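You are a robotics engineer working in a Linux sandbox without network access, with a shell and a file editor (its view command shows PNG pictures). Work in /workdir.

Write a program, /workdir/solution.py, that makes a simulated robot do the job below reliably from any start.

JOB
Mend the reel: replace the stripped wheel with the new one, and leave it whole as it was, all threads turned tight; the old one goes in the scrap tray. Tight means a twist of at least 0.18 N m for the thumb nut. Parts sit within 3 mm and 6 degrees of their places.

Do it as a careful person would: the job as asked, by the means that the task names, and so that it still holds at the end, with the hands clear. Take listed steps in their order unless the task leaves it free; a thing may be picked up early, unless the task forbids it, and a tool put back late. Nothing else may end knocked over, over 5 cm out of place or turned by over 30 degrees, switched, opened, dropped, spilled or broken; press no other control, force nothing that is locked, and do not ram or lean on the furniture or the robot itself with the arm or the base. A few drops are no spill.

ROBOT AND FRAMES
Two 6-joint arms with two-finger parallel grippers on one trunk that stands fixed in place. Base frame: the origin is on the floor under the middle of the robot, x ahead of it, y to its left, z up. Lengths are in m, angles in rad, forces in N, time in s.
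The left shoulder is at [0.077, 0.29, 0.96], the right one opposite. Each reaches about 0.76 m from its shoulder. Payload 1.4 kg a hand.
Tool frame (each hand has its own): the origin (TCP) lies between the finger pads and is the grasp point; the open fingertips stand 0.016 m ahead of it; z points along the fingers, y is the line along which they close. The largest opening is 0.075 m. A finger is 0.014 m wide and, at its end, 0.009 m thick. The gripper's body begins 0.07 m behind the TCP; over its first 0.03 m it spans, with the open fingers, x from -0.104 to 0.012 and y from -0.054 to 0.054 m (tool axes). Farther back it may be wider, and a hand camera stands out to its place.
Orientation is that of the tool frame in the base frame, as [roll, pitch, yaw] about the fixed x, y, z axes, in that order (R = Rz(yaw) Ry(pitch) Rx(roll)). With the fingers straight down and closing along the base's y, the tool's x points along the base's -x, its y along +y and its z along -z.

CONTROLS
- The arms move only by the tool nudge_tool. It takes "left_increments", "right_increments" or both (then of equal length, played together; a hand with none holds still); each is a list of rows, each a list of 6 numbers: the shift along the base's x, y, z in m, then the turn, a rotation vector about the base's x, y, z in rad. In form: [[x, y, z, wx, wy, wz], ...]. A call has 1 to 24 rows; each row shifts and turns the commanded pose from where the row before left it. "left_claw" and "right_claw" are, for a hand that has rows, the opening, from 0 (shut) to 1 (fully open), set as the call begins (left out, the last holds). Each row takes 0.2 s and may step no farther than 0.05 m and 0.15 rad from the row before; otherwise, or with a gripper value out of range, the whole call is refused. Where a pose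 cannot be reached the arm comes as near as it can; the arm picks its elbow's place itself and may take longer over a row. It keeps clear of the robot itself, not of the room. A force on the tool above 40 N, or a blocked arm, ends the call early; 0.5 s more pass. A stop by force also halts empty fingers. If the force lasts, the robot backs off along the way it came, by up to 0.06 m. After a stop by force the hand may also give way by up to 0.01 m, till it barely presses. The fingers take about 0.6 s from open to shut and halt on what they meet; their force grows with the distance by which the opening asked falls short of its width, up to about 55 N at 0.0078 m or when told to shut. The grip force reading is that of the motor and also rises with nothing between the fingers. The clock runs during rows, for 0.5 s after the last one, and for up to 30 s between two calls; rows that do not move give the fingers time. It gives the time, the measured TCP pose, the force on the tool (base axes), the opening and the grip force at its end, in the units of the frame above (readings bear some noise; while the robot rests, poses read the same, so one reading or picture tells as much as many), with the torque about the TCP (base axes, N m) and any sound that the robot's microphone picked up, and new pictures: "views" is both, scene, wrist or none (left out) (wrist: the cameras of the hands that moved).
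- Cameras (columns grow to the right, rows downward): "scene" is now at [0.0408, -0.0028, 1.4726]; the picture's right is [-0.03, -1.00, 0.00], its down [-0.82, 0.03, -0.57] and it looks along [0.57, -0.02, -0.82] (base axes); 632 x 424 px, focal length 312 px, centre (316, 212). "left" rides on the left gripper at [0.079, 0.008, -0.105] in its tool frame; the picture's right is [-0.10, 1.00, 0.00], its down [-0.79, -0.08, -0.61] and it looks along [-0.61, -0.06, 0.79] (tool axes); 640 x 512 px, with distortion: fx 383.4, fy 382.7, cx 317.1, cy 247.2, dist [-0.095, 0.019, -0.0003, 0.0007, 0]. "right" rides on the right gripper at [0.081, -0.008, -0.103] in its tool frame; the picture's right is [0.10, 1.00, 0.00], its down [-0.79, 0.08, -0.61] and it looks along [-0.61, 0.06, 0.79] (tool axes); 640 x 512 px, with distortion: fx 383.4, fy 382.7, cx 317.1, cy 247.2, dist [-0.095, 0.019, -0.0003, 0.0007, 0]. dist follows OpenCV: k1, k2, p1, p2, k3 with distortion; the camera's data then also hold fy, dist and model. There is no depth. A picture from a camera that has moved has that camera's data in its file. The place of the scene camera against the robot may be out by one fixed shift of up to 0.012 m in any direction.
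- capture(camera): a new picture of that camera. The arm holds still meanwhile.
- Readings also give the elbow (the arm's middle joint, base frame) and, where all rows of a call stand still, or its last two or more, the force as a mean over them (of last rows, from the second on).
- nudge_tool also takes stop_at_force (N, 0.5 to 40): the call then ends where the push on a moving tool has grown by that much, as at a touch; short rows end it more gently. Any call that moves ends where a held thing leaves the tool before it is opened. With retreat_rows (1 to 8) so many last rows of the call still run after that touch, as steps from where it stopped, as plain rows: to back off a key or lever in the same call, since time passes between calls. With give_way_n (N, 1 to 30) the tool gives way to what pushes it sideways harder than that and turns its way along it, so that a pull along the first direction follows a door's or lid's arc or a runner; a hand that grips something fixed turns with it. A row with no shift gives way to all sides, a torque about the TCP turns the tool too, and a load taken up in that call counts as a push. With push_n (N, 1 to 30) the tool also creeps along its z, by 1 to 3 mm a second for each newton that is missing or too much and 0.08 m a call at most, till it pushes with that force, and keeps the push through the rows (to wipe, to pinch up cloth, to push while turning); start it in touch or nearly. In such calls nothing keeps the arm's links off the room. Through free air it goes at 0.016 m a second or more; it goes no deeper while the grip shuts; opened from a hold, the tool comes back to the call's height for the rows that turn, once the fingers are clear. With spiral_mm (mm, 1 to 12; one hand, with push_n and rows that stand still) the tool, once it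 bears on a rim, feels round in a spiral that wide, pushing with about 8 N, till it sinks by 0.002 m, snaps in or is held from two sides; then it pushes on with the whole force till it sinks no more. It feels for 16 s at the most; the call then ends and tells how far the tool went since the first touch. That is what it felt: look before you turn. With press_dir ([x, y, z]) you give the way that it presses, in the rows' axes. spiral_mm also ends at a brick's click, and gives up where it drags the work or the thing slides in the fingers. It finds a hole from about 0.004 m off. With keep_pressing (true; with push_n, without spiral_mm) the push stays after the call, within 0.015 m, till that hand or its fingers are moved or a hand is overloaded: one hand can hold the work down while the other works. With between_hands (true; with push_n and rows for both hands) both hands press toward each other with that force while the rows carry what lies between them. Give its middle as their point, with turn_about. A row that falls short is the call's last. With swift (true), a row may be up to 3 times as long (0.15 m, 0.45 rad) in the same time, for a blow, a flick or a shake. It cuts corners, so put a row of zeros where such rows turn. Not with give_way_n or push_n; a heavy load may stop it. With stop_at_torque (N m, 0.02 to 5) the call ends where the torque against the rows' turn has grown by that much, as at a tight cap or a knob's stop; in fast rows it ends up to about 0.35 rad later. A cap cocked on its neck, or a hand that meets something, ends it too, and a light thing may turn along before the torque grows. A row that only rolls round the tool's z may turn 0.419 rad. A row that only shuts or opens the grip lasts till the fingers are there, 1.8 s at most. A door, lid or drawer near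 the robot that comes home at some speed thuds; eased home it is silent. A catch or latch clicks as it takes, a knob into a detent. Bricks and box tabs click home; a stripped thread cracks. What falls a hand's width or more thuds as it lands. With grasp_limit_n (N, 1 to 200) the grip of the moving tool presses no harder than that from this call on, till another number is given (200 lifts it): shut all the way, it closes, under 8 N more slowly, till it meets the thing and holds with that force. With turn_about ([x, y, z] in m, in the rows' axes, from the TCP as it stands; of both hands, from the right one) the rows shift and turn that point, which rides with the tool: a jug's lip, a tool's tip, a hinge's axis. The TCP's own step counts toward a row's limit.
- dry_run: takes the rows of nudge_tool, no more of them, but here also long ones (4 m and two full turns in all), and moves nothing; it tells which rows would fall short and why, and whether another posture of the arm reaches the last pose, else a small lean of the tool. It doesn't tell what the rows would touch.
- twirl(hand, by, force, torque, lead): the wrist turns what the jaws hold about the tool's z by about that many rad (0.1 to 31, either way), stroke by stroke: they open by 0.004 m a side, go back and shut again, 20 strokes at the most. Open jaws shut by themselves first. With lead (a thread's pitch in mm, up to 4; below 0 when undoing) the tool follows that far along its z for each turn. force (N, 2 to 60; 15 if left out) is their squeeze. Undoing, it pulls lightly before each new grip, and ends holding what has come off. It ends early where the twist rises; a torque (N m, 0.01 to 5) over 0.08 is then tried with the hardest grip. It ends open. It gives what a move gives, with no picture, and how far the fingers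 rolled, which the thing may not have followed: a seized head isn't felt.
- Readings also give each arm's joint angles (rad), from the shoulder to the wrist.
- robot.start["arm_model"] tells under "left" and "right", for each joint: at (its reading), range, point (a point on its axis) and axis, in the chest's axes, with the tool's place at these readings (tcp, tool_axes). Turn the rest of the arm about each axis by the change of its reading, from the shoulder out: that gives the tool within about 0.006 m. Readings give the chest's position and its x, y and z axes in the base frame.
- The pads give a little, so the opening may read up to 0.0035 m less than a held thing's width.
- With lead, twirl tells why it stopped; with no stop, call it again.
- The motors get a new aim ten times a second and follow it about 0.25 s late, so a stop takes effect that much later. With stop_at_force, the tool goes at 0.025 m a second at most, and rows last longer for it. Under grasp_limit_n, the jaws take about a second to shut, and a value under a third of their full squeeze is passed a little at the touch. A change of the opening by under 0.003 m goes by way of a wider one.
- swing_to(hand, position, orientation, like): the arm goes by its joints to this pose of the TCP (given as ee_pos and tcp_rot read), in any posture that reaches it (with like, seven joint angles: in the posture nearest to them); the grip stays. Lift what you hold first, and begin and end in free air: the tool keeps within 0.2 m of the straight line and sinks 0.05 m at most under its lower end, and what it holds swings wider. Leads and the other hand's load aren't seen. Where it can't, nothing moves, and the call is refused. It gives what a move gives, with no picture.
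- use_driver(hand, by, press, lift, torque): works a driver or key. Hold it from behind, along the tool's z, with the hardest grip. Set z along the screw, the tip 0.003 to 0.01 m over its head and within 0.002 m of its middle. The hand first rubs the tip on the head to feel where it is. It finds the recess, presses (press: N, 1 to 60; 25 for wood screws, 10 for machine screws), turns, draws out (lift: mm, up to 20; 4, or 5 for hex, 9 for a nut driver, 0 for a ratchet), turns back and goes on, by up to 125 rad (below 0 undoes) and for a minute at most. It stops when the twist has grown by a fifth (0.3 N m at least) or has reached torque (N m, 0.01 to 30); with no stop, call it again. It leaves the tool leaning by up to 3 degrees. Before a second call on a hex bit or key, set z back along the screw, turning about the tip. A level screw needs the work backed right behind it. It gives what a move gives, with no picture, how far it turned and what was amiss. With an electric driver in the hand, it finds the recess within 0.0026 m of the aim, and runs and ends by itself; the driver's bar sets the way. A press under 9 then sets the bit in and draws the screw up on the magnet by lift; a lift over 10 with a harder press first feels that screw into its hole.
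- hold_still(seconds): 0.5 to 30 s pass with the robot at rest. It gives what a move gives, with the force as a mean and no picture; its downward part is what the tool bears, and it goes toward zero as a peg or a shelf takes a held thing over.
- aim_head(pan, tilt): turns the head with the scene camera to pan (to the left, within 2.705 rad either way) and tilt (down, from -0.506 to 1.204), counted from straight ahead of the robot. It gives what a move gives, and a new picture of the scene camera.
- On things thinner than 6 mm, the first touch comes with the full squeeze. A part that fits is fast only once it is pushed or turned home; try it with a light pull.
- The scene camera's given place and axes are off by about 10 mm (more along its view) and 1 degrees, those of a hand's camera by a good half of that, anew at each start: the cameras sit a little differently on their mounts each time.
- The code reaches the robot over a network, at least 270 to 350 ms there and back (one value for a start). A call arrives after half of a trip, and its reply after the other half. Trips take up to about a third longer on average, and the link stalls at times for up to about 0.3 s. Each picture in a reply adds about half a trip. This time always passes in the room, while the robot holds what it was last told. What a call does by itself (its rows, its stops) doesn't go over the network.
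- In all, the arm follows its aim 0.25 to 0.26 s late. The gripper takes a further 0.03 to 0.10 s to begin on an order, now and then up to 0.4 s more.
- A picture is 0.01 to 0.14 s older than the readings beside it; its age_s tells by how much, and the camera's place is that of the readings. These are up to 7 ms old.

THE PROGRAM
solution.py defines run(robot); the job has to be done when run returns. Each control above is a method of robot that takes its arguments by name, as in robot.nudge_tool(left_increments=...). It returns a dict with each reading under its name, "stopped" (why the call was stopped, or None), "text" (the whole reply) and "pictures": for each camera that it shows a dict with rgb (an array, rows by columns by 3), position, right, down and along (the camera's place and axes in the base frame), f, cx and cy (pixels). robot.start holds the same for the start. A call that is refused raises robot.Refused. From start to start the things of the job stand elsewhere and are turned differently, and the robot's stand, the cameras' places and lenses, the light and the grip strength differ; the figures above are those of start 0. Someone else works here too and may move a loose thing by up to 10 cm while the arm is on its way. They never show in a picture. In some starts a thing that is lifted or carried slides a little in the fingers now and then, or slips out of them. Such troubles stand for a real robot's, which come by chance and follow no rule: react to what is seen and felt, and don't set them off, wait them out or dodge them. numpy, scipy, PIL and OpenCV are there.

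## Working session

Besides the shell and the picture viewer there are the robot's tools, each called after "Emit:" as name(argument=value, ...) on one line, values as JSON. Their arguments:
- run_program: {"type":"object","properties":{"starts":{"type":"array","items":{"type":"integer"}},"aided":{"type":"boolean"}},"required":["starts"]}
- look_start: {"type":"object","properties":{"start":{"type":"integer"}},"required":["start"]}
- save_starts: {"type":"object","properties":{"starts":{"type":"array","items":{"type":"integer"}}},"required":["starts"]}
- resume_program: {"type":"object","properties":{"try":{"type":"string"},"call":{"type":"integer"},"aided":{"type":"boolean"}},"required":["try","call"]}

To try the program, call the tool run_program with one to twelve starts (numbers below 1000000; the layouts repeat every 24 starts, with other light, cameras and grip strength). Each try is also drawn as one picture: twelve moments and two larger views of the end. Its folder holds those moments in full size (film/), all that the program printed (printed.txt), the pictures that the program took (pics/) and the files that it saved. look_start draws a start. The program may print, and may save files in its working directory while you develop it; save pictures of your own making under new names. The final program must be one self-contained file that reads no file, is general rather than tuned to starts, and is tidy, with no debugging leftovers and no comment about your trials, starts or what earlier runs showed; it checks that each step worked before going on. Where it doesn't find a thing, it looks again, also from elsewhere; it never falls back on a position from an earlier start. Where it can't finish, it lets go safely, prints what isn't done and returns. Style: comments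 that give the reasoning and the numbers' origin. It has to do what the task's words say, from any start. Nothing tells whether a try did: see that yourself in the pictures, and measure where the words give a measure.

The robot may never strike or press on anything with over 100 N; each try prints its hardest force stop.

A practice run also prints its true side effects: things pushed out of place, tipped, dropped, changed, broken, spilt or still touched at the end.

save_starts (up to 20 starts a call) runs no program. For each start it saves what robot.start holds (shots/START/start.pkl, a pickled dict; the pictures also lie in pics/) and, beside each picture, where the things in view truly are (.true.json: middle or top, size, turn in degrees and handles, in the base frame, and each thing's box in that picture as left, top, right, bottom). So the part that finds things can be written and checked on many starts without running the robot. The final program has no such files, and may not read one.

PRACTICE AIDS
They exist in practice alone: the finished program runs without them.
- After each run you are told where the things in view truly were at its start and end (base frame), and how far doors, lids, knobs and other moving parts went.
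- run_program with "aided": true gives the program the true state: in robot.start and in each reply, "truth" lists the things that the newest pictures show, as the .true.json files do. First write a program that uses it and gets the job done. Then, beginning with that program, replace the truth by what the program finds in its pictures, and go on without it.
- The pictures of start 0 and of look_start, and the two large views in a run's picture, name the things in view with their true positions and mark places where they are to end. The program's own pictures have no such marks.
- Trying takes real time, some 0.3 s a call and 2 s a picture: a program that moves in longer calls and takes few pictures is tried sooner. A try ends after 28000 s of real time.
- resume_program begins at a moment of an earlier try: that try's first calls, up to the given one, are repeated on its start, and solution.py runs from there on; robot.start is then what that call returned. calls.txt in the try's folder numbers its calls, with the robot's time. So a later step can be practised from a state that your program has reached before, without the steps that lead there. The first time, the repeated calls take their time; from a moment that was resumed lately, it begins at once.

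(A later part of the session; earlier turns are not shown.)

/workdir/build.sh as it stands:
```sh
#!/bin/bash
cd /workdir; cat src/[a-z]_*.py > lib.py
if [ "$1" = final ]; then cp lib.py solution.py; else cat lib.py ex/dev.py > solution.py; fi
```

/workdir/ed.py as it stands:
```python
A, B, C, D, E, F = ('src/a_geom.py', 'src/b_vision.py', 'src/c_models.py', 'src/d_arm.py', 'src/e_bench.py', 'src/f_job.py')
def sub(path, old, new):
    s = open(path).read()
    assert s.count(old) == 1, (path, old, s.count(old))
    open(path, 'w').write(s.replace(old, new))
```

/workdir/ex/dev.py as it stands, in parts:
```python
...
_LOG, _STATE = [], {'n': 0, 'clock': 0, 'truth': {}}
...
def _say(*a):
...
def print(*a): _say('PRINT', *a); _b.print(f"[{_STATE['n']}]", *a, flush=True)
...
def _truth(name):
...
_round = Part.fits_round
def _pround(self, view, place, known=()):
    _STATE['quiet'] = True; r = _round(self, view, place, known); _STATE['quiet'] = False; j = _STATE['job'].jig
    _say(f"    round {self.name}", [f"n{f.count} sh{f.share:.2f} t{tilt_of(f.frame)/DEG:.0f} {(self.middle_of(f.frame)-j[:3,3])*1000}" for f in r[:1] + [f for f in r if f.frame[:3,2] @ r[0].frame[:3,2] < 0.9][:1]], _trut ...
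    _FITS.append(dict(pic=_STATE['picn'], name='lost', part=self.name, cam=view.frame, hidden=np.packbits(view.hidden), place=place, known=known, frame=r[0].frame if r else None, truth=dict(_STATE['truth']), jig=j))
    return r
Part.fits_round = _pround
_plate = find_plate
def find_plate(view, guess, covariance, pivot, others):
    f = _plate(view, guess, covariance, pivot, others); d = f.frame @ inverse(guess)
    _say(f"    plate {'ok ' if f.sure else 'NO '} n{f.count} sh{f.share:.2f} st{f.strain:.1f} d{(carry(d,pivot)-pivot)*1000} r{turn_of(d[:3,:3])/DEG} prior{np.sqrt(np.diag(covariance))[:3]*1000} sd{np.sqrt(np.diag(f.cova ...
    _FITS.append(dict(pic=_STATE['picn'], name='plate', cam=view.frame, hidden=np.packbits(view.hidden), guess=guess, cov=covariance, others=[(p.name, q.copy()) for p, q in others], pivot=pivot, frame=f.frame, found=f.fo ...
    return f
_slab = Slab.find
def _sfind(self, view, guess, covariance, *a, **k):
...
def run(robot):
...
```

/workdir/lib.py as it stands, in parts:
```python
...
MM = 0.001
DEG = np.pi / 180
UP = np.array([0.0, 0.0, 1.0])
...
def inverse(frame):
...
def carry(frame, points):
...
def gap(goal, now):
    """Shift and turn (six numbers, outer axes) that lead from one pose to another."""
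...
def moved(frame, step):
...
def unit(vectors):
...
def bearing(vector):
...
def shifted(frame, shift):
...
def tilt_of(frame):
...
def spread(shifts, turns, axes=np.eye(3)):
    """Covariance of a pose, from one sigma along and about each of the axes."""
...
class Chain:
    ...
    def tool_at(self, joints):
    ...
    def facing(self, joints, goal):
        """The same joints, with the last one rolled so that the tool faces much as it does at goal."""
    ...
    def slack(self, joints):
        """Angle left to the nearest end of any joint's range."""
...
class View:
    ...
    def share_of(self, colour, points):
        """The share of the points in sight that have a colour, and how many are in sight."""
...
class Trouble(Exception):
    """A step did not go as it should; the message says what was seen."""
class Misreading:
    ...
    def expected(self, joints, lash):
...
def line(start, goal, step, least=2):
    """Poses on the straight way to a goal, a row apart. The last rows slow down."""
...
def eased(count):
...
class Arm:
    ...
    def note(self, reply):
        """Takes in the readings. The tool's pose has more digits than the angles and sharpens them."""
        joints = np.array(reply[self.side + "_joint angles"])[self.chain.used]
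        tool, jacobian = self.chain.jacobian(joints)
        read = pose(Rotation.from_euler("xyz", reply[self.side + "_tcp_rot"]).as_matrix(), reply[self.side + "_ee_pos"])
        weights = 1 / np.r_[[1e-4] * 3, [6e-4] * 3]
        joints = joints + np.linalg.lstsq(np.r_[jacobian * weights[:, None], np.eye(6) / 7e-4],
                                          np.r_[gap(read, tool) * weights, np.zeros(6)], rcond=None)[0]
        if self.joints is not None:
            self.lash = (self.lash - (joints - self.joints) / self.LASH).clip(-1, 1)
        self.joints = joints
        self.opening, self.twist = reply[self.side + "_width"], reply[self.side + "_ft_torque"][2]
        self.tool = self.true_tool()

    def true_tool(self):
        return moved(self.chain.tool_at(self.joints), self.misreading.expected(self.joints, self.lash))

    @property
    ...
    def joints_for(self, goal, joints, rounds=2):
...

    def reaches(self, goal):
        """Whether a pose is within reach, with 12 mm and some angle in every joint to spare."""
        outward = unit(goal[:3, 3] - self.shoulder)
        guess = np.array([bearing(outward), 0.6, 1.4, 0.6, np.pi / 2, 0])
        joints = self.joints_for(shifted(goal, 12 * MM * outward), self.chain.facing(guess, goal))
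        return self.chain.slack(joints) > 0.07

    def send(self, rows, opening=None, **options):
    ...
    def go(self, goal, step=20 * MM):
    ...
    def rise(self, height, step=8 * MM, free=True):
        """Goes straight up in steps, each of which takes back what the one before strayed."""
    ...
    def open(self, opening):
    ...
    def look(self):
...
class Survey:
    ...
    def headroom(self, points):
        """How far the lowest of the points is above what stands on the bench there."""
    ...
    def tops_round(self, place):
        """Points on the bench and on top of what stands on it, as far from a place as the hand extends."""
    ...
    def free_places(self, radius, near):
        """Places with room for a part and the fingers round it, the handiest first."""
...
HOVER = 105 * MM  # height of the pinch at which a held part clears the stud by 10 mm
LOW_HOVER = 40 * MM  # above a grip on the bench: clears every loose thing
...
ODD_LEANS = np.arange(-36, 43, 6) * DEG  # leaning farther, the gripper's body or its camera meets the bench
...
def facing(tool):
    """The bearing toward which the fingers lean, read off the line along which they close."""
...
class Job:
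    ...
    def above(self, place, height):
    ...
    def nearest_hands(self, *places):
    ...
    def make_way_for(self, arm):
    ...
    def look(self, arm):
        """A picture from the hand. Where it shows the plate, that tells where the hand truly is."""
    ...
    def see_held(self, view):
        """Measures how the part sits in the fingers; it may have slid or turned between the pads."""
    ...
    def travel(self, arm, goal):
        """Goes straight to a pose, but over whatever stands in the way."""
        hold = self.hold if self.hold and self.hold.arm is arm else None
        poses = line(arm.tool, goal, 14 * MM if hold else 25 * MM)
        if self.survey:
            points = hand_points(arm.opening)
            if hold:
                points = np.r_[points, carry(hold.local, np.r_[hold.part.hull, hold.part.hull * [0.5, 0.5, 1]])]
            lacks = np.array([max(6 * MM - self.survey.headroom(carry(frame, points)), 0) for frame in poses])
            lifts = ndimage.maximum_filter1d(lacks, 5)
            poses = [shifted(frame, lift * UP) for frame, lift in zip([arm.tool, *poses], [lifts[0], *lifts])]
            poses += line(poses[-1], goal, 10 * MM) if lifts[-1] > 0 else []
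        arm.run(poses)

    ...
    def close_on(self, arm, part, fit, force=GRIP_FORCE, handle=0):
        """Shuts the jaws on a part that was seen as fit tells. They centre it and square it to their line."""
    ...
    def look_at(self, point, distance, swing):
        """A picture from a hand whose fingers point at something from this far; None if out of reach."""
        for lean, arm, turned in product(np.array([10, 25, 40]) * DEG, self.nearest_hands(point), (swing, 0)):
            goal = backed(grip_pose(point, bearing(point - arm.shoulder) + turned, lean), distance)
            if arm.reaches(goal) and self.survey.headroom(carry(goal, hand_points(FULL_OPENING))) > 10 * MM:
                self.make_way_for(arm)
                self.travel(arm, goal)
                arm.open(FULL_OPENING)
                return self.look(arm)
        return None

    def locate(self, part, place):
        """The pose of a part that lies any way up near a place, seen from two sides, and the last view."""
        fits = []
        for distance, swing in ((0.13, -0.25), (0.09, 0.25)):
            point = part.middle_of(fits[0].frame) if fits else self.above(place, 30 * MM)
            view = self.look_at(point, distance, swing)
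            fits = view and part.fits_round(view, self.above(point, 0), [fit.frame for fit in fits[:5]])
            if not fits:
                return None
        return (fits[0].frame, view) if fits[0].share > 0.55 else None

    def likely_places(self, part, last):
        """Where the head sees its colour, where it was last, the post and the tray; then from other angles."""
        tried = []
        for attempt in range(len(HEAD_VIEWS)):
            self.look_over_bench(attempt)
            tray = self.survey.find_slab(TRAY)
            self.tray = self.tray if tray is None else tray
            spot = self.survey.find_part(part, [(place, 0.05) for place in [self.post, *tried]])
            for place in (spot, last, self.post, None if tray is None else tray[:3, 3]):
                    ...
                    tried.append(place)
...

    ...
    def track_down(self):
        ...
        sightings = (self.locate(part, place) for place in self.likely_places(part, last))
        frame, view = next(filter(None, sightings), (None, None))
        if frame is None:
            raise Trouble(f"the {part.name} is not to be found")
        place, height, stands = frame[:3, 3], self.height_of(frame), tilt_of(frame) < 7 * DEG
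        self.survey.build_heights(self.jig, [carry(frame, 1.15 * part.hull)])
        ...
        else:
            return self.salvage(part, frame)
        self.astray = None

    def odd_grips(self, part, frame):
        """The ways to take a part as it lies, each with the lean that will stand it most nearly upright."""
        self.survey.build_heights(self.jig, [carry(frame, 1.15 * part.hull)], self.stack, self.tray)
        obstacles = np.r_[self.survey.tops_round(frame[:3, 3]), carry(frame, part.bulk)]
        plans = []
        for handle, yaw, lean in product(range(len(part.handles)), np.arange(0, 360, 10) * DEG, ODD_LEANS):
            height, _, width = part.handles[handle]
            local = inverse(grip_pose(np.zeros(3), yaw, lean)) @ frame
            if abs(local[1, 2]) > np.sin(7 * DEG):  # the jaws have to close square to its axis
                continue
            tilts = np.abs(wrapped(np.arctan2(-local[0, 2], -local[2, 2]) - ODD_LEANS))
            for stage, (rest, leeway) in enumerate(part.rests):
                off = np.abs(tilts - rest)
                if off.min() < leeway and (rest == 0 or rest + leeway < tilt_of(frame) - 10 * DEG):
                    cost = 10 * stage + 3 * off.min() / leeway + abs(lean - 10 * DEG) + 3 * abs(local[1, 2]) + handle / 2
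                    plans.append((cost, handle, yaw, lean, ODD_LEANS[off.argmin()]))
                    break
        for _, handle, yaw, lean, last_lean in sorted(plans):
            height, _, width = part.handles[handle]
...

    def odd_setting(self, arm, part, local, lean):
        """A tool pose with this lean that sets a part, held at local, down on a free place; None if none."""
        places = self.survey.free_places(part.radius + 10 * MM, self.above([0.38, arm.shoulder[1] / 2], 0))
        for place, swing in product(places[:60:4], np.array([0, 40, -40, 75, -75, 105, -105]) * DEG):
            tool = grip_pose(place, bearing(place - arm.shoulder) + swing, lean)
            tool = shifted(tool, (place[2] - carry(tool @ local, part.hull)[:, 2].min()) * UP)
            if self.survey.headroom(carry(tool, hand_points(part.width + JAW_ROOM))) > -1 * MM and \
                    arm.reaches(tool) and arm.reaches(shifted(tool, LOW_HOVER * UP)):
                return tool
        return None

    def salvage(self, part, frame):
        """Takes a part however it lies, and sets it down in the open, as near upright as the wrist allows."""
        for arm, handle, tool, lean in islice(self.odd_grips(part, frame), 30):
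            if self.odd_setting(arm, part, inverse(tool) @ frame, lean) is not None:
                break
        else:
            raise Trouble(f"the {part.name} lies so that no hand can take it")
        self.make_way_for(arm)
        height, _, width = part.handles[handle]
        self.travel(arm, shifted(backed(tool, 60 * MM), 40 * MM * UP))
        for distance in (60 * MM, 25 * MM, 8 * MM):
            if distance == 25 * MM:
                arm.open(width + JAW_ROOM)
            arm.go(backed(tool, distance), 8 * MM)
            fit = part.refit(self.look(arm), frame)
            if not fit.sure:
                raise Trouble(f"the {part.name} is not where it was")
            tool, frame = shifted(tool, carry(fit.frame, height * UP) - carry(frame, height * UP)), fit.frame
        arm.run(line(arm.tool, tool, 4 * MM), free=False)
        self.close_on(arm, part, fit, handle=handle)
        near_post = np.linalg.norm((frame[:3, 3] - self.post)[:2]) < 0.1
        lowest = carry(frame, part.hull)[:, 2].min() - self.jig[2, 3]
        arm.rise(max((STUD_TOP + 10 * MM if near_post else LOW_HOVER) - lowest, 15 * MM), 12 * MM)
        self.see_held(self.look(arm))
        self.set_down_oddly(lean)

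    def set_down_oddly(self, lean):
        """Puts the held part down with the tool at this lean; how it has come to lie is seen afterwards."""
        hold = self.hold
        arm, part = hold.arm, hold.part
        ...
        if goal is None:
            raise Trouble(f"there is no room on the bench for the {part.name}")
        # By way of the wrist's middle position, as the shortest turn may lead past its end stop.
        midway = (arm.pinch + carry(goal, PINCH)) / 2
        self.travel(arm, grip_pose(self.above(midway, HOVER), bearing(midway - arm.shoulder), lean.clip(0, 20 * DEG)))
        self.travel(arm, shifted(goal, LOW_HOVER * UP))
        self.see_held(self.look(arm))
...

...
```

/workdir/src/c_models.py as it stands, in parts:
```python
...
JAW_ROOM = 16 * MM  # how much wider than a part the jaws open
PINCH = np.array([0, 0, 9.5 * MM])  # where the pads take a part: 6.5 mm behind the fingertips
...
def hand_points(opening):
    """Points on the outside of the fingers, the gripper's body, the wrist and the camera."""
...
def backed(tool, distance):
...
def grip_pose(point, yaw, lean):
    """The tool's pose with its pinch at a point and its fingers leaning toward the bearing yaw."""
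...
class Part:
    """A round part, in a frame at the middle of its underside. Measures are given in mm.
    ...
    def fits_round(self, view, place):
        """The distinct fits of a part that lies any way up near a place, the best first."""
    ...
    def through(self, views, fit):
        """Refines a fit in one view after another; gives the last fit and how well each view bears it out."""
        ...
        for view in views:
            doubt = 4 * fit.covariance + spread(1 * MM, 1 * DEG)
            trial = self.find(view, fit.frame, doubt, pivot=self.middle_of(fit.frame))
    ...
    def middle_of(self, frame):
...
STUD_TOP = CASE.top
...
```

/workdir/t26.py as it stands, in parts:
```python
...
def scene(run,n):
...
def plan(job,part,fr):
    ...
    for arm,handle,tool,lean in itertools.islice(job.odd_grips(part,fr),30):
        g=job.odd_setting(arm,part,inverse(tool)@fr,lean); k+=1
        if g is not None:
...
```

```bash
cd /workdir && cat > e3.py <<'EOF'
from ed import *
sub(C, "doubt = 4 * fit.covariance + spread(1 * MM, 1 * DEG)", "doubt = 4 * fit.covariance + spread(1.5 * MM, 1 * DEG)")
sub(F, '''        for lean, arm, turned in product(np.array([10, 25, 40]) * DEG, self.nearest_hands(point), (swing, 0)):
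''', '''        for turned, arm, lean in product((swing, swing / 2, 0), self.nearest_hands(point), np.array([10, 25, 40]) * DEG):
''')
s=open(F).read()
a=s.index('    def locate(self, part, place):'); b=s.index('    def likely_places')
s=s[:a]+'''    def locate(self, part, place):
        """The fit of a part that lies any way up near a place, and the last view of it.

        One view may suggest a wrong pose, so that one is taken which views from three sides bear out best.
        """
        views, fits, point = [], [], self.above(place, 30 * MM)
        for distance, swing in ((0.13, 0), (0.09, -0.7), (0.09, 0.7)):
            view = self.look_at(point, distance, swing)
            if view:
                views.append(view)
                fits += part.fits_round(view, self.above(point, 0))[:4]
            if not fits:
                return None
            point = part.middle_of(fits[0].frame)
        fit, support = max((part.through(views, fit) for fit in fits), key=lambda result: sum(result[1]))
        return (fit, views[-1]) if np.count_nonzero(support) >= min(2, len(views)) else None

'''+s[b:]
open(F,'w').write(s)
sub(F, '''        frame, view = next(filter(None, sightings), (None, None))
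        if frame is None:
            raise Trouble(f"the {part.name} is not to be found")
''', '''        fit, view = next(filter(None, sightings), (None, None))
        if fit is None:
            raise Trouble(f"the {part.name} is not to be found")
        frame = fit.frame
''')
sub(F, "            return self.salvage(part, frame)", "            return self.salvage(part, fit)")
sub(F, '''        obstacles = np.r_[self.survey.tops_round(frame[:3, 3]), carry(frame, part.bulk)]
''', '''        sunk = min(carry(frame, part.hull)[:, 2].min() - self.jig[2, 3], 0)  # the bench is no higher than its foot
        obstacles = np.r_[self.survey.tops_round(frame[:3, 3]) + sunk * UP, carry(frame, part.bulk)]
''')
sub(F, '''            height, _, width = part.handles[handle]
            local = inverse(grip_pose(np.zeros(3), yaw, lean)) @ frame
''', '''            local = inverse(grip_pose(np.zeros(3), yaw, lean)) @ frame
''')
sub(F, '''            for stage, (rest, leeway) in enumerate(part.rests):
                off = np.abs(tilts - rest)
                if off.min() < leeway and (rest == 0 or rest + leeway < tilt_of(frame) - 10 * DEG):
                    cost = 10 * stage + 3 * off.min() / leeway + abs(lean - 10 * DEG) + 3 * abs(local[1, 2]) + handle / 2
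                    plans.append((cost, handle, yaw, lean, ODD_LEANS[off.argmin()]))
                    break
''', '''            cost, last_lean = 30, lean  # at the worst it is only carried into the open, lying as it does
            for stage, (rest, leeway) in enumerate(part.rests):
                off = np.abs(tilts - rest)
                if off.min() < leeway and (rest == 0 or rest + leeway < tilt_of(frame) - 10 * DEG):
                    cost, last_lean = 10 * stage + 3 * off.min() / leeway, ODD_LEANS[off.argmin()]
                    break
            plans.append((cost + abs(lean - 10 * DEG) + 3 * abs(local[1, 2]) + handle / 2, handle, yaw, lean, last_lean))
''')
s=open(F).read()
a=s.index('    def odd_setting(self'); b=s.index('    def set_down_oddly')
s=s[:a]+'''    def odd_setting(self, arm, part, local, lean):
        """A tool pose with this lean that sets a part, held at local, down on a free place; None if none.

        Best is a place where the hand can lean both ways, should the part need turning once more.
        """
        def serves(tool):
            clear = self.survey.headroom(carry(tool, hand_points(part.width + JAW_ROOM))) > -1 * MM
            return clear and arm.reaches(tool) and arm.reaches(shifted(tool, LOW_HOVER * UP))

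        places = self.survey.free_places(part.radius + 10 * MM, self.above([0.38, arm.shoulder[1] / 2], 0))
        swings = np.array([0, 40, -40, 75, -75, 105, -105]) * DEG
        for later_leans, place, swing in product((ODD_LEANS[[0, -1]], ()), places[:80:4], swings):
            yaw = bearing(place - arm.shoulder) + swing
            tool = grip_pose(place, yaw, lean)
            tool = shifted(tool, (place[2] - carry(tool @ local, part.hull)[:, 2].min()) * UP)
            if all(map(serves, [*(grip_pose(place + 20 * MM * UP, yaw, later) for later in later_leans), tool])):
                return tool
        return None

    def salvage(self, part, fit):
        """Takes a part however it lies, and sets it down in the open, as near upright as the wrist allows."""
        frame = fit.frame
        for arm, handle, tool, lean in islice(self.odd_grips(part, frame), 30):
            if self.odd_setting(arm, part, inverse(tool) @ frame, lean) is not None:
                break
        else:
            raise Trouble(f"the {part.name} lies so that no hand can take it")
        self.make_way_for(arm)
        height, _, width = part.handles[handle]
        self.travel(arm, shifted(backed(tool, 60 * MM), 40 * MM * UP))
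        for distance in (60 * MM, 25 * MM, 8 * MM):
            if distance == 25 * MM:
                arm.open(width + JAW_ROOM)
            arm.go(backed(tool, distance), 8 * MM)
            view = self.look(arm)
            fit, support = part.through([view], fit)
            # From the side that the grip calls for it may show too few edges; then its colour has to do.
            if not any(support) and view.share_of(part.colour, carry(frame, part.bulk))[0] < 0.3:
                raise Trouble(f"the {part.name} is not where it was")
            tool, frame = shifted(tool, carry(fit.frame, height * UP) - carry(frame, height * UP)), fit.frame
        arm.run(line(arm.tool, tool, 4 * MM), free=False)
        self.close_on(arm, part, fit, handle=handle)
        near_post = np.linalg.norm((frame[:3, 3] - self.post)[:2]) < 0.1
        lowest = carry(frame, part.hull)[:, 2].min() - self.jig[2, 3]
        arm.rise(max((STUD_TOP + 10 * MM if near_post else LOW_HOVER) - lowest, 15 * MM), 12 * MM)
        self.see_held(self.look(arm))
        self.set_down_oddly(lean)

'''+s[b:]
open(F,'w').write(s)
sub('ex/dev.py', '''def _pround(self, view, place, known=()):
    _STATE['quiet'] = True; r = _round(self, view, place, known);''', '''def _pround(self, view, place, known=()):
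    _STATE['quiet'] = True; r = _round(self, view, place);''')
sub('ex/dev.py', '''Part.fits_round = _pround
''', '''Part.fits_round = _pround
_through = Part.through
def _pthrough(self, views, fit):
    _STATE['quiet'] = True; f, s = _through(self, views, fit); _STATE['quiet'] = False; j = _STATE['job'].jig
    _say(f"    through {self.name} {np.round(s)} t{tilt_of(f.frame)/DEG:.0f} az{bearing(f.frame[:3,2])/DEG:.0f} {(self.middle_of(f.frame)-j[:3,3])*1000}", _truth(self.name))
    return f, s
Part.through = _pthrough
''')
EOF
python e3.py && sh build.sh && python t26.py && sed -i 's/job.odd_setting(arm,part,inverse(tool)@fr,lean)/job.odd_setting(arm,part,inverse(tool)@fr,lean)/' t22.py && timeout 500 python t22.py; grep -n "set_down_oddly -0.628" -A6 runs/026_start1003/log.txt | sed -n '/ 792 /,$p' | cut -c1-200 | head -20
```

```text
thumb nut [361.83 -22.19 743.61] tilt 88 az -66 right h0 yaw110 lean12 -> 12 yaw39 tilt 88 az -136 at [ 0.36 -0.31] 1 0.4s
thumb nut [363.15 -21.2  736.55] tilt 92 az -61 right h0 yaw120 lean12 -> 12 yaw39 tilt 92 az -142 at [ 0.36 -0.31] 1 0.4s
thumb nut [415.15 -53.39 743.73] tilt 177 az 79 left h1 yaw-100 lean42 -> -36 yaw50 tilt 99 az -130 at [0.38 0.16] 1 0.6s
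thumb nut [ 349.25 -210.67  744.05] tilt 178 az 35 right h1 yaw-30 lean42 -> -36 yaw119 tilt 103 az -63 at [0.36 0.  ] 1 2.4s
stripped wheel [502.19 135.08 772.87] tilt 123 az -78 left h1 yaw-80 lean12 -> 12 yaw5 tilt 123 az 7 at [0.4  0.33] 1 5.1s
stripped wheel [524.18  47.89 758.05] tilt 123 az -85 left h1 yaw-80 lean24 -> 24 yaw53 tilt 123 az 48 at [0.42 0.15] 1 1.8s
thumb nut [0.4 0. ] 180 225 right h1 yaw0 lean42 -> -36 yaw118 tilt 102 at [ 0.36 -0.01] 1.7s
thumb nut [0.4 0. ] 90 0 right h0 yaw0 lean12 -> 12 yaw-34 tilt 90 at [ 0.36 -0.04] 1.1s
thumb nut [0.4 0. ] 90 45 left h0 yaw-130 lean42 -> -36 yaw50 tilt 13 at [0.38 0.16] 0.4s
thumb nut [0.4 0. ] 90 90 left h0 yaw-90 lean42 -> -36 yaw50 tilt 12 at [0.38 0.16] 0.4s
thumb nut [0.4 0. ] 90 135 right h0 yaw-40 lean42 -> -36 yaw118 tilt 13 at [ 0.36 -0.01] 1.3s
thumb nut [0.4 0. ] 90 180 right h0 yaw0 lean42 -> -36 yaw118 tilt 12 at [ 0.36 -0.01] 1.3s
thumb nut [0.4 0. ] 90 225 right h0 yaw40 lean42 -> -36 yaw118 tilt 13 at [ 0.36 -0.01] 1.1s
thumb nut [0.4 0. ] 90 270 right h0 yaw90 lean30 -> -36 yaw118 tilt 24 at [ 0.36 -0.01] 1.4s
thumb nut [0.4 0. ] 90 315 right h1 yaw130 lean42 -> -36 yaw118 tilt 13 at [ 0.36 -0.01] 1.5s
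thumb nut [0.55 0.2 ] 90 0 left h0 yaw0 lean12 -> 12 yaw50 tilt 90 at [0.37 0.15] 1.5s
thumb nut [0.55 0.2 ] 90 45 left h0 yaw40 lean12 -> 12 yaw50 tilt 90 at [0.37 0.15] 2.7s
thumb nut [0.55 0.2 ] 90 90 left h0 yaw-90 lean42 -> -36 yaw50 tilt 12 at [0.38 0.16] 0.4s
thumb nut [0.55 0.2 ] 90 135 left h0 yaw-40 lean42 -> -36 yaw50 tilt 13 at [0.38 0.16] 0.4s
thumb nut [0.55 0.2 ] 90 180 left h0 yaw0 lean42 -> -36 yaw50 tilt 12 at [0.38 0.16] 0.4s
thumb nut [0.55 0.2 ] 90 225 left h0 yaw40 lean42 -> -36 yaw50 tilt 13 at [0.38 0.16] 0.4s
thumb nut [0.55 0.2 ] 90 270 left h0 yaw90 lean12 -> 12 yaw50 tilt 90 at [0.37 0.15] 1.2s
thumb nut [0.55 0.2 ] 90 315 left h0 yaw-50 lean12 -> 12 yaw50 tilt 90 at [0.37 0.15] 2.1s
new wheel [0.4 0. ] 124 0 right h1 yaw0 lean12 -> 12 yaw-37 tilt 124 at [ 0.39 -0.04] 0.9s
new wheel [0.4 0. ] 124 45 left h1 yaw-130 lean42 -> -36 yaw49 tilt 46 at [0.39 0.14] 0.3s
new wheel [0.4 0. ] 124 90 left h1 yaw-90 lean42 -> -36 yaw49 tilt 46 at [0.39 0.14] 0.4s
new wheel [0.4 0. ] 124 135 right h0 yaw140 lean-36 -> 42 yaw-37 tilt 46 at [ 0.38 -0.04] 0.8s
new wheel [0.4 0. ] 124 180 right h1 yaw0 lean42 -> -36 yaw-37 tilt 46 at [ 0.39 -0.04] 0.6s
new wheel [0.4 0. ] 124 225 right h1 yaw40 lean42 -> -36 yaw-37 tilt 46 at [ 0.39 -0.04] 0.7s
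new wheel [0.4 0. ] 124 270 right h1 yaw90 lean12 -> 12 yaw-37 tilt 124 at [ 0.39 -0.04] 0.6s
new wheel [0.4 0. ] 124 315 right h1 yaw130 lean42 -> -36 yaw-37 tilt 46 at [ 0.39 -0.04] 0.6s
new wheel [0.4 0. ] 180 225 right h1 yaw0 lean18 -> -36 yaw-37 tilt 126 at [ 0.39 -0.04] 1.5s
thumb nut [ 0.46 -0.16] 180 225 NONE 3.3s
thumb nut [0.55 0.01] 0 225 left h0 yaw-50 lean24 -> 24 yaw50 tilt 0 at [0.37 0.15] 14.6s
lid [ 0.43 -0.18] 67 225 right h0 yaw40 lean30 -> -36 yaw-80 tilt 5 at [ 0.39 -0.33] 1.2s
1203:[ 792 2303.3] set_down_oddly -0.628
1204-[ 793 2308.7]       mv r 13 by[ -8.42 -86.86  55.47] err[ 2.91  2.6  -1.43] [ 0.48 -0.7   0.2 ] w26.2 tw0.05 
1205-[ 793 2308.7] PRINT Trouble: the right arm cannot reach [0.37 0.06 0.84].
1206-[ 793 2308.7] wind_up
1207-[ 793 2308.7] TRUTH {'reel case': ([451.0, -171.0, 785.0], 0), 'new wheel': ([440.0, -171.0, 770.0], 0), 'reel lid': ([440.0, -171.0, 790.0], 0), 'thumb nut': ([375.0, 47.0, 828.0], 137), 'scrap 
1208-[ 794 2308.7] TRUTH {'reel case': ([451.0, -171.0, 785.0], 0), 'new wheel': ([440.0, -171.0, 770.0], 0), 'reel lid': ([440.0, -171.0, 790.0], 0), 'thumb nut': ([381.0, 54.0, 837.0], 140), 'scrap 
1209-[ 794 2308.7] back_off
--
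1211:[ 794 2308.7] set_down_oddly -0.628
1212-[ 795 2311.9]       mv r  6 by[ -5.62 -47.87   1.43] err[0.66 2.43 6.16] [ 0.58 -0.27  0.24] w26.2 tw-0.03 
1213-[ 796 2316.5]       mv r 16 by[ -8.92 -45.4  -57.95] err[-3.31 -2.61 -1.41] [-0.23  0.33 -0.22] w25.9 tw-0.07 
1214-[ 797 2316.5]     plate ok  n39 sh0.91 st0.5 d[ 0.33 -0.01  0.56] r[-0.07  0.18  0.08] prior[1.56 1.59 1.79] sd[0.66 0.84 1.65]
1215-[ 797 2316.5]     fit thumb nut      ok  n37 sh0.51 st1.9 at[-74.65 133.63  55.15] tilt[ 25.37 -50.68] d[-0.32  0.87  0.56]  T[370. -43. 789.] y179 t99
1216-[ 798 2319.5]       mv r  5 by[  3.46   2.57 -33.1 ] err[-0.28 -0.68  2.03] [0.1  0.32 0.16] w25.9 tw-0.07 
1217-[ 798 2319.5] lower [361. -23. 752.]
```

```bash
cd /workdir && cat > e4.py <<'EOF'
from ed import *
sub(D, '''        self.tool = self.true_tool()

    def true_tool(self):
        return moved(self.chain.tool_at(self.joints), self.misreading.expected(self.joints, self.lash))
''', '''        self.tool = self.true_tool(joints)

    def true_tool(self, joints):
        return moved(self.chain.tool_at(joints), self.misreading.expected(joints, self.lash))
''')
s=open(D).read().replace("self.tool = self.true_tool()", "self.tool = self.true_tool(self.joints)"); open(D,'w').write(s)
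sub(D, '''    def reaches(self, goal):
        """Whether a pose is within reach, with 12 mm and some angle in every joint to spare."""
        outward = unit(goal[:3, 3] - self.shoulder)
        guess = np.array([bearing(outward), 0.6, 1.4, 0.6, np.pi / 2, 0])
        joints = self.joints_for(shifted(goal, 12 * MM * outward), self.chain.facing(guess, goal))
        return self.chain.slack(joints) > 0.07
''', '''    def posture(self, goal):
        """The joints for a pose, worked out from the middle of their ranges."""
        guess = np.array([bearing(goal[:3, 3] - self.shoulder), 0.6, 1.4, 0.6, np.pi / 2, 0])
        return self.joints_for(goal, self.chain.facing(guess, goal))

    def reaches(self, goal):
        """Whether a pose is within reach, with 12 mm and some angle in every joint to spare."""
        return self.chain.slack(self.posture(shifted(goal, 12 * MM * unit(goal[:3, 3] - self.shoulder)))) > 0.07

    def way_to(self, goal, step):
        """Poses on the straight way to a goal or, where a joint would run out on that, on the joints' own."""
        poses, joints = line(self.tool, goal, step), self.joints
        for frame in poses:
            joints = self.joints_for(frame, joints)
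            if self.chain.slack(joints) < 0.02:
                if not self.reaches(goal):
                    break
                change = self.posture(goal) - self.joints
                count = max(len(poses), int(np.abs(change).max() / 0.1))
                return [self.true_tool(self.joints + share * change) for share in eased(count)]
        return poses
''')
sub(F, "        poses = line(arm.tool, goal, 14 * MM if hold else 25 * MM)", "        poses = arm.way_to(goal, 14 * MM if hold else 25 * MM)")
sub(F, '''        # By way of the wrist's middle position, as the shortest turn may lead past its end stop.
        midway = (arm.pinch + carry(goal, PINCH)) / 2
        self.travel(arm, grip_pose(self.above(midway, HOVER), bearing(midway - arm.shoulder), lean.clip(0, 20 * DEG)))
''', '')
sub(F, "swings = np.array([0, 40, -40, 75, -75, 105, -105]) * DEG", "swings = np.array([75, -75, 105, -105, 40, -40, 0]) * DEG  # the wrist leans back farthest side-on")
EOF
python e4.py && sh build.sh && cat > t30.py <<'EOF'
from t26 import *
L,job,f=scene('026_start1003',310); arm=job.arms[0]
for a,b in [((0.36,0.16,42,-30),(0.36,0.0,-36,119)),((0.35,-0.21,42,-30),(0.36,0,-36,119)),((0.4,-0.2,42,-120),(0.36,0,-36,119)),((0.4,-0.2,15,0),(0.5,0,15,30))]:
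    A,B=[grip_pose(np.array([x,y,0.79]),yaw*DEG,lean*DEG) for x,y,lean,yaw in (a,b)]
    arm.joints=arm.posture(A); arm.tool=arm.true_tool(arm.joints)
    P=arm.way_to(B,0.014); print(arm.reaches(A),arm.reaches(B),len(P),len(line(A,B,0.014)),'end err',gap(P[-1],B).round(4))
    print(np.array([carry(p,PINCH) for p in P[::3]]).T*1000)
EOF
python t30.py; python t26.py
```

```text
thumb nut [361.83 -22.19 743.61] tilt 88 az -66 right h0 yaw110 lean12 -> 12 yaw-76 tilt 88 az 109 at [ 0.36 -0.3 ] 1 0.5s
thumb nut [363.15 -21.2  736.55] tilt 92 az -61 right h0 yaw120 lean12 -> 12 yaw-76 tilt 92 az 103 at [ 0.36 -0.3 ] 1 0.4s
thumb nut [415.15 -53.39 743.73] tilt 177 az 79 left h1 yaw-100 lean42 -> -36 yaw50 tilt 99 az -130 at [0.38 0.16] 1 0.6s
thumb nut [ 349.25 -210.67  744.05] tilt 178 az 35 right h1 yaw-30 lean42 -> -36 yaw119 tilt 103 az -63 at [0.36 0.  ] 1 2.0s
stripped wheel [502.19 135.08 772.87] tilt 123 az -78 left h1 yaw-80 lean12 -> 12 yaw80 tilt 123 az 82 at [0.4  0.33] 1 4.9s
stripped wheel [524.18  47.89 758.05] tilt 123 az -85 left h1 yaw-80 lean24 -> 24 yaw53 tilt 123 az 48 at [0.42 0.15] 1 1.8sTraceback (most recent call last):
  File "/workdir/t30.py", line 5, in <module>
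    arm.joints=arm.posture(A); arm.tool=arm.true_tool(arm.joints)
                                        ~~~~~~~~~~~~~^^^^^^^^^^^^
  File "/workdir/lib.py", line 882, in true_tool
    return moved(self.chain.tool_at(joints), self.misreading.expected(joints, self.lash))
                 ~~~~~~~~~~~~~~~~~~^^^^^^^^
  File "/workdir/lib.py", line 140, in tool_at
    return self.forward(joints)[0]
           ~~~~~~~~~~~~^^^^^^^^
  File "/workdir/lib.py", line 132, in forward
    for axis, point, angle in zip(self.axes, self.points, joints - self.zero):
                                                          ~~~~~~~^~~~~~~~~~~
TypeError: unsupported operand type(s) for -: 'NoneType' and 'float'
```

```bash
cd /workdir && sed -i 's/((0.36,0.16,42,-30),(0.36,0.0,-36,119)),//' t30.py && python t30.py
```

```text
True True 29 29 end err [ 0.  0.  0. -0.  0.  0.]
[[ 350.59  351.63  352.58  353.5   354.4   355.34  356.35  357.44  358.66  359.84]
 [-202.41 -179.51 -156.73 -134.07 -111.54  -89.12  -66.78  -44.51  -22.26   -2.6 ]
 [ 789.59  789.38  789.19  789.06  789.    789.03  789.14  789.35  789.64  789.96]]
False True 36 25 end err [ 0.  0.  0. -0. -0. -0.]
[[ 397.61  387.64  376.08  364.64  354.86  347.93  344.49  344.56  347.5   352.13  356.86  359.9 ]
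 [-191.09 -166.19 -145.5  -129.02 -116.09 -105.55  -95.86  -85.35  -72.44  -55.9   -34.94   -9.41]
 [ 788.36  785.43  784.52  785.24  787.13  789.67  792.3   794.51  795.86  795.99  794.62  791.59]]
True True 17 17 end err [ 0. -0.  0. -0. -0. -0.]
[[ 406.26  425.06  443.83  462.57  481.3   497.82]
 [-187.61 -150.08 -112.55  -75.03  -37.51   -4.38]
 [ 790.05  790.04  790.03  790.02  790.01  790.  ]]
```

```bash
cd /workdir && sh build.sh && rm -rf src_027 && cp -r src src_027
```

```text
(no output)
```

Emit:
run_program(starts=[1015,1016,1017,1018,1019,1020,1021,1022,1023,1024,1025,1026], aided=true)

```text
start 1015: the program ran to its end; ended at 942 s after 383 calls; force stops 0; side effects: none; picture: runs/027_start1015/film.png
truly, at the start (base frame, m): reel case middle [0.501, -0.12, 0.785], turned -90.0 degrees; new wheel middle [0.595, -0.327, 0.752], turned -149.0 degrees; reel lid middle [0.49, -0.12, 0.79], turned -90.0 degrees; thumb nut middle [0.49, -0.12, 0.809], turned -90.0 degrees; scrap tray top [0.6, 0.07, 0.744], turned -90.0 degrees; scrap tray middle [0.6, 0.07, 0.755], turned -90.0 degrees
truly, at the end (base frame, m): reel case middle [0.501, -0.119, 0.785], turned -92.0 degrees; new wheel middle [0.49, -0.118, 0.77], turned -115.0 degrees; reel lid middle [0.49, -0.118, 0.79], turned -89.0 degrees; thumb nut middle [0.49, -0.119, 0.809], turned -83.0 degrees; stripped wheel middle [0.584, 0.059, 0.756], turned -73.0 degrees; scrap tray top [0.6, 0.07, 0.744], turned -90.0 degrees
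[383] The reel is mended.

start 1016: the program ran to its end; ended at 904 s after 364 calls; force stops 0; side effects: none; picture: runs/027_start1016/film.png
truly, at the start (base frame, m): reel case middle [0.401, -0.17, 0.785], turned -90.0 degrees; new wheel middle [0.318, -0.293, 0.752], turned 53.0 degrees; reel lid middle [0.39, -0.17, 0.79], turned -90.0 degrees; thumb nut middle [0.39, -0.17, 0.809], turned -90.0 degrees; scrap tray top [0.5, 0.02, 0.744], turned -90.0 degrees; scrap tray middle [0.5, 0.02, 0.755], turned -90.0 degrees; leaflet middle [0.612, -0.28, 0.873], turned -88.0 degrees
truly, at the end (base frame, m): reel case middle [0.401, -0.169, 0.785], turned -92.0 degrees; new wheel middle [0.39, -0.168, 0.77], turned 69.0 degrees; reel lid middle [0.39, -0.168, 0.79], turned -88.0 degrees; thumb nut middle [0.39, -0.169, 0.809], turned -85.0 degrees; stripped wheel middle [0.477, 0.004, 0.756], turned -74.0 degrees; scrap tray top [0.5, 0.02, 0.744], turned -90.0 degrees; leaflet middle [0.612, -0.28, 0.873], turned -88.0 degrees
[364] The reel is mended.

start 1017: the program ran to its end; ended at 987 s after 394 calls; force stops 0; side effects: none; picture: runs/027_start1017/film.png
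truly, at the start (base frame, m): reel case middle [0.501, -0.07, 0.785], turned -90.0 degrees; new wheel middle [0.395, -0.055, 0.752], turned 39.0 degrees; reel lid middle [0.49, -0.07, 0.79], turned -90.0 degrees; thumb nut middle [0.49, -0.07, 0.809], turned -90.0 degrees; scrap tray top [0.6, 0.12, 0.744], turned -90.0 degrees; scrap tray middle [0.6, 0.12, 0.755], turned -90.0 degrees
truly, at the end (base frame, m): reel case middle [0.501, -0.069, 0.785], turned -91.0 degrees; new wheel middle [0.49, -0.069, 0.77], turned 28.0 degrees; reel lid middle [0.49, -0.068, 0.79], turned -89.0 degrees; thumb nut middle [0.49, -0.069, 0.809], turned -84.0 degrees; stripped wheel middle [0.585, 0.107, 0.756], turned -79.0 degrees; scrap tray top [0.6, 0.12, 0.744], turned -90.0 degrees
[394] The reel is mended.

start 1018: the program ran to its end; ended at 950 s after 391 calls; force stops 0; side effects: none; picture: runs/027_start1018/film.png
truly, at the start (base frame, m): reel case middle [0.501, -0.12, 0.785], turned -90.0 degrees; new wheel middle [0.407, -0.253, 0.752], turned 147.0 degrees; reel lid middle [0.49, -0.12, 0.79], turned -90.0 degrees; thumb nut middle [0.49, -0.12, 0.809], turned -90.0 degrees; scrap tray top [0.6, 0.07, 0.744], turned -90.0 degrees; scrap tray middle [0.6, 0.07, 0.755], turned -90.0 degrees; leaflet middle [0.745, -0.236, 0.873], turned -80.0 degrees
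truly, at the end (base frame, m): reel case middle [0.501, -0.119, 0.785], turned -91.0 degrees; new wheel middle [0.49, -0.118, 0.77], turned 171.0 degrees; reel lid middle [0.49, -0.119, 0.79], turned -89.0 degrees; thumb nut middle [0.49, -0.119, 0.809], turned 98.0 degrees; stripped wheel middle [0.588, 0.06, 0.756], turned -77.0 degrees; scrap tray top [0.6, 0.07, 0.744], turned -90.0 degrees
[391] The reel is mended.

start 1019: the program ran to its end; ended at 934 s after 377 calls; force stops 0; side effects: none; picture: runs/027_start1019/film.png
truly, at the start (base frame, m): reel case middle [0.446, -0.05, 0.785], turned -135.0 degrees; new wheel middle [0.526, -0.145, 0.752], turned -78.0 degrees; reel lid middle [0.438, -0.042, 0.79], turned -135.0 degrees; thumb nut middle [0.438, -0.042, 0.809], turned -135.0 degrees; scrap tray top [0.651, 0.014, 0.744], turned -135.0 degrees; leaflet middle [0.671, -0.237, 0.873], turned -133.0 degrees; scrap tray middle [0.651, 0.014, 0.755], turned -135.0 degrees
truly, at the end (base frame, m): reel case middle [0.447, -0.049, 0.785], turned -137.0 degrees; reel lid middle [0.439, -0.041, 0.79], turned -137.0 degrees; thumb nut middle [0.439, -0.041, 0.809], turned -131.0 degrees; stripped wheel middle [0.635, 0.023, 0.756], turned -118.0 degrees; scrap tray top [0.651, 0.014, 0.744], turned -135.0 degrees
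[377] The reel is mended.

start 1020: the program ran to its end; ended at 937 s after 388 calls; force stops 0; side effects: none; picture: runs/027_start1020/film.png
truly, at the start (base frame, m): reel case middle [0.501, -0.07, 0.785], turned -90.0 degrees; new wheel middle [0.401, -0.07, 0.752], turned 117.0 degrees; reel lid middle [0.49, -0.07, 0.79], turned -90.0 degrees; thumb nut middle [0.49, -0.07, 0.809], turned -90.0 degrees; scrap tray top [0.6, 0.12, 0.744], turned -90.0 degrees; scrap tray middle [0.6, 0.12, 0.755], turned -90.0 degrees; leaflet middle [0.75, -0.224, 0.873], turned -101.0 degrees
truly, at the end (base frame, m): reel case middle [0.501, -0.069, 0.785], turned -92.0 degrees; new wheel middle [0.49, -0.068, 0.77], turned 104.0 degrees; reel lid middle [0.49, -0.068, 0.79], turned -90.0 degrees; thumb nut middle [0.49, -0.069, 0.809], turned -85.0 degrees; stripped wheel middle [0.582, 0.107, 0.756], turned -77.0 degrees; scrap tray top [0.6, 0.12, 0.744], turned -90.0 degrees
[388] The reel is mended.

start 1021: the program ran to its end; ended at 947 s after 393 calls; force stops 0; side effects: none; picture: runs/027_start1021/film.png
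truly, at the start (base frame, m): reel case middle [0.401, -0.17, 0.785], turned -90.0 degrees; new wheel middle [0.48, -0.322, 0.752], turned 114.0 degrees; reel lid middle [0.39, -0.17, 0.79], turned -90.0 degrees; thumb nut middle [0.39, -0.17, 0.809], turned -90.0 degrees; scrap tray top [0.5, 0.02, 0.744], turned -90.0 degrees; scrap tray middle [0.5, 0.02, 0.755], turned -90.0 degrees; leaflet middle [0.698, -0.24, 0.873], turned -90.0 degrees
truly, at the end (base frame, m): reel case middle [0.401, -0.169, 0.785], turned -91.0 degrees; new wheel middle [0.39, -0.169, 0.77], turned 135.0 degrees; reel lid middle [0.39, -0.169, 0.79], turned -87.0 degrees; thumb nut middle [0.39, -0.169, 0.809], turned 93.0 degrees; stripped wheel middle [0.498, 0.018, 0.756], turned -74.0 degrees; scrap tray top [0.5, 0.02, 0.744], turned -90.0 degrees
[393] The reel is mended.

start 1022: the program ran to its end; ended at 970 s after 393 calls; force stops 0; side effects: none; picture: runs/027_start1022/film.png
truly, at the start (base frame, m): reel case middle [0.501, -0.07, 0.785], turned -90.0 degrees; new wheel middle [0.526, -0.205, 0.752], turned 30.0 degrees; reel lid middle [0.49, -0.07, 0.79], turned -90.0 degrees; thumb nut middle [0.49, -0.07, 0.809], turned -90.0 degrees; scrap tray top [0.6, 0.12, 0.744], turned -90.0 degrees; scrap tray middle [0.6, 0.12, 0.755], turned -90.0 degrees; leaflet middle [0.756, -0.189, 0.873], turned -88.0 degrees
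truly, at the end (base frame, m): reel case middle [0.501, -0.069, 0.785], turned -91.0 degrees; reel lid middle [0.49, -0.069, 0.79], turned -85.0 degrees; thumb nut middle [0.49, -0.069, 0.809], turned -83.0 degrees; stripped wheel middle [0.602, 0.12, 0.756], turned -57.0 degrees; scrap tray top [0.6, 0.12, 0.744], turned -90.0 degrees
[393] The reel is mended.

start 1023: the program ran to its end; ended at 899 s after 376 calls; force stops 0; side effects: none; picture: runs/027_start1023/film.png
truly, at the start (base frame, m): reel case middle [0.401, -0.17, 0.785], turned -90.0 degrees; new wheel middle [0.418, -0.375, 0.752], turned -134.0 degrees; reel lid middle [0.39, -0.17, 0.79], turned -90.0 degrees; thumb nut middle [0.39, -0.17, 0.809], turned -90.0 degrees; scrap tray top [0.5, 0.02, 0.744], turned -90.0 degrees; scrap tray middle [0.5, 0.02, 0.755], turned -90.0 degrees; leaflet middle [0.625, -0.333, 0.873], turned -92.0 degrees
truly, at the end (base frame, m): reel case middle [0.401, -0.169, 0.785], turned -92.0 degrees; new wheel middle [0.39, -0.168, 0.77], turned -97.0 degrees; reel lid middle [0.39, -0.168, 0.79], turned -89.0 degrees; thumb nut middle [0.39, -0.169, 0.809], turned -83.0 degrees; stripped wheel middle [0.487, 0.011, 0.756], turned -73.0 degrees; scrap tray top [0.5, 0.02, 0.744], turned -90.0 degrees; leaflet middle [0.625, -0.333, 0.873], turned -92.0 degrees
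[376] The reel is mended.

start 1024: the program ran to its end; ended at 883 s after 364 calls; force stops 0; side effects: none; picture: runs/027_start1024/film.png
truly, at the start (base frame, m): reel case middle [0.451, -0.17, 0.785], turned -90.0 degrees; new wheel middle [0.488, -0.346, 0.752], turned 115.0 degrees; reel lid middle [0.44, -0.17, 0.79], turned -90.0 degrees; thumb nut middle [0.44, -0.17, 0.809], turned -90.0 degrees; scrap tray top [0.55, 0.02, 0.744], turned -90.0 degrees; scrap tray middle [0.55, 0.02, 0.755], turned -90.0 degrees
truly, at the end (base frame, m): reel case middle [0.451, -0.169, 0.785], turned -92.0 degrees; new wheel middle [0.44, -0.168, 0.77], turned 129.0 degrees; reel lid middle [0.44, -0.169, 0.79], turned -90.0 degrees; thumb nut middle [0.44, -0.169, 0.809], turned -85.0 degrees; stripped wheel middle [0.538, 0.012, 0.756], turned -75.0 degrees; scrap tray top [0.55, 0.02, 0.744], turned -90.0 degrees
[364] The reel is mended.

start 1025: the program ran to its end; ended at 961 s after 406 calls; force stops 0; side effects: none; picture: runs/027_start1025/film.png
truly, at the start (base frame, m): reel case middle [0.501, -0.12, 0.785], turned -90.0 degrees; new wheel middle [0.613, -0.096, 0.752], turned -6.0 degrees; reel lid middle [0.49, -0.12, 0.79], turned -90.0 degrees; thumb nut middle [0.49, -0.12, 0.809], turned -90.0 degrees; scrap tray top [0.6, 0.07, 0.744], turned -90.0 degrees; scrap tray middle [0.6, 0.07, 0.755], turned -90.0 degrees
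truly, at the end (base frame, m): reel case middle [0.501, -0.119, 0.785], turned -92.0 degrees; new wheel middle [0.49, -0.118, 0.77], turned -29.0 degrees; reel lid middle [0.49, -0.119, 0.79], turned -91.0 degrees; thumb nut middle [0.49, -0.119, 0.809], turned -82.0 degrees; stripped wheel middle [0.58, 0.056, 0.756], turned -73.0 degrees; scrap tray top [0.6, 0.07, 0.744], turned -90.0 degrees
[406] The reel is mended.

start 1026: the program ran to its end; ended at 960 s after 406 calls; force stops 0; side effects: none; picture: runs/027_start1026/film.png
truly, at the start (base frame, m): reel case middle [0.501, 0.03, 0.785], turned -90.0 degrees; new wheel middle [0.576, -0.165, 0.752], turned 174.0 degrees; reel lid middle [0.49, 0.03, 0.79], turned -90.0 degrees; thumb nut middle [0.49, 0.03, 0.809], turned -90.0 degrees; scrap tray top [0.6, 0.22, 0.744], turned -90.0 degrees; scrap tray middle [0.6, 0.22, 0.755], turned -90.0 degrees
truly, at the end (base frame, m): reel case middle [0.501, 0.031, 0.785], turned -92.0 degrees; reel lid middle [0.49, 0.032, 0.79], turned -89.0 degrees; thumb nut middle [0.49, 0.031, 0.809], turned -133.0 degrees; stripped wheel middle [0.586, 0.223, 0.756], turned -64.0 degrees; scrap tray top [0.6, 0.22, 0.744], turned -90.0 degrees
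[406] The reel is mended.
```

```bash
cd /workdir; for k in $(seq 1015 1026); do echo -n "$k: "; awk '/screw_down/{f=1} f&&/contact/{print}' runs/027_start$k/log.txt | grep -o "tw-\?[0-9.]*" | tail -14 | tr -d 'tw' | tr '\n' ' '; echo; done; grep -c "look_at" runs/027_start*/log.txt | tr '\n' ' '; grep -h "END" runs/027_start*/log.txt | cut -c1-40 | tr '\n' ' '
```

```text
1015: 0.03 0.03 0.06 0.07 0.09 0.08 0.04 -0.13 0.24 0.27 0.35 0.35 0.40 0.43 
1016: 0.04 0.06 0.06 0.06 0.01 0.06 -0.13 0.24 0.28 0.29 0.35 0.37 0.40 0.45 
1017: 0.08 0.03 0.07 -0.10 0.25 0.33 0.34 0.35 0.28 0.30 0.18 0.30 0.40 0.42 
1018: 0.07 0.08 0.04 0.09 0.07 0.09 0.04 -0.02 0.25 0.23 0.35 0.34 0.39 0.43 
1019: 0.05 0.08 0.07 0.09 0.08 0.02 -0.06 0.27 0.31 0.35 0.39 0.40 0.41 0.43 
1020: 0.07 0.07 0.08 0.02 0.07 0.07 0.06 0.07 0.02 -0.04 0.27 0.35 0.35 0.49 
1021: 0.09 0.12 0.07 0.08 0.04 0.04 0.06 -0.09 0.25 0.30 0.36 0.33 0.38 0.44 
1022: 0.05 0.06 0.04 0.03 0.07 0.03 0.05 -0.03 0.22 0.27 0.32 0.33 0.38 0.40 
1023: 0.09 0.11 0.12 0.04 0.08 0.06 0.07 -0.05 0.28 0.34 0.32 0.38 0.35 0.47 
1024: 0.04 0.06 0.05 0.06 0.07 0.01 0.00 0.05 -0.06 0.23 0.28 0.31 0.38 0.40 
1025: 0.05 0.06 0.07 0.08 0.07 0.07 -0.08 0.26 0.26 0.32 0.39 0.39 0.38 0.45 
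1026: 0.09 0.09 0.07 0.02 0.07 0.12 0.06 0.09 0.04 0.27 0.43 0.35 0.42 0.45 
runs/027_start1015/log.txt:0 runs/027_start1016/log.txt:0 runs/027_start1017/log.txt:0 runs/027_start1018/log.txt:0 runs/027_start1019/log.txt:0 runs/027_start1020/log.txt:0 runs/027_start1021/log.txt:0 runs/027_start1022/log.txt:0 runs/027_start1023/log.txt:0 runs/027_start1024/log.txt:0 runs/027_start1025/log.txt:0 runs/027_start1026/log.txt:0 [ 383  941.9] END real 848 cpu 67 [array [ 364  904.2] END real 797 cpu 63 [array [ 394  986.5] END real 866 cpu 70 [array [ 391  949.9] END real 853 cpu 69 [array [ 377  934.0] END real 841 cpu 67 [array [ 388  937.0] END real 851 cpu 72 [array [ 393  946.8] END real 861 cpu 66 [array [ 393  969.3] END real 860 cpu 70 [array [ 376  898.7] END real 816 cpu 65 [array [ 364  883.3] END real 809 cpu 64 [array [ 406  960.9] END real 852 cpu 70 [array [ 406  960.0] END real 836 cpu 70 [array 
```

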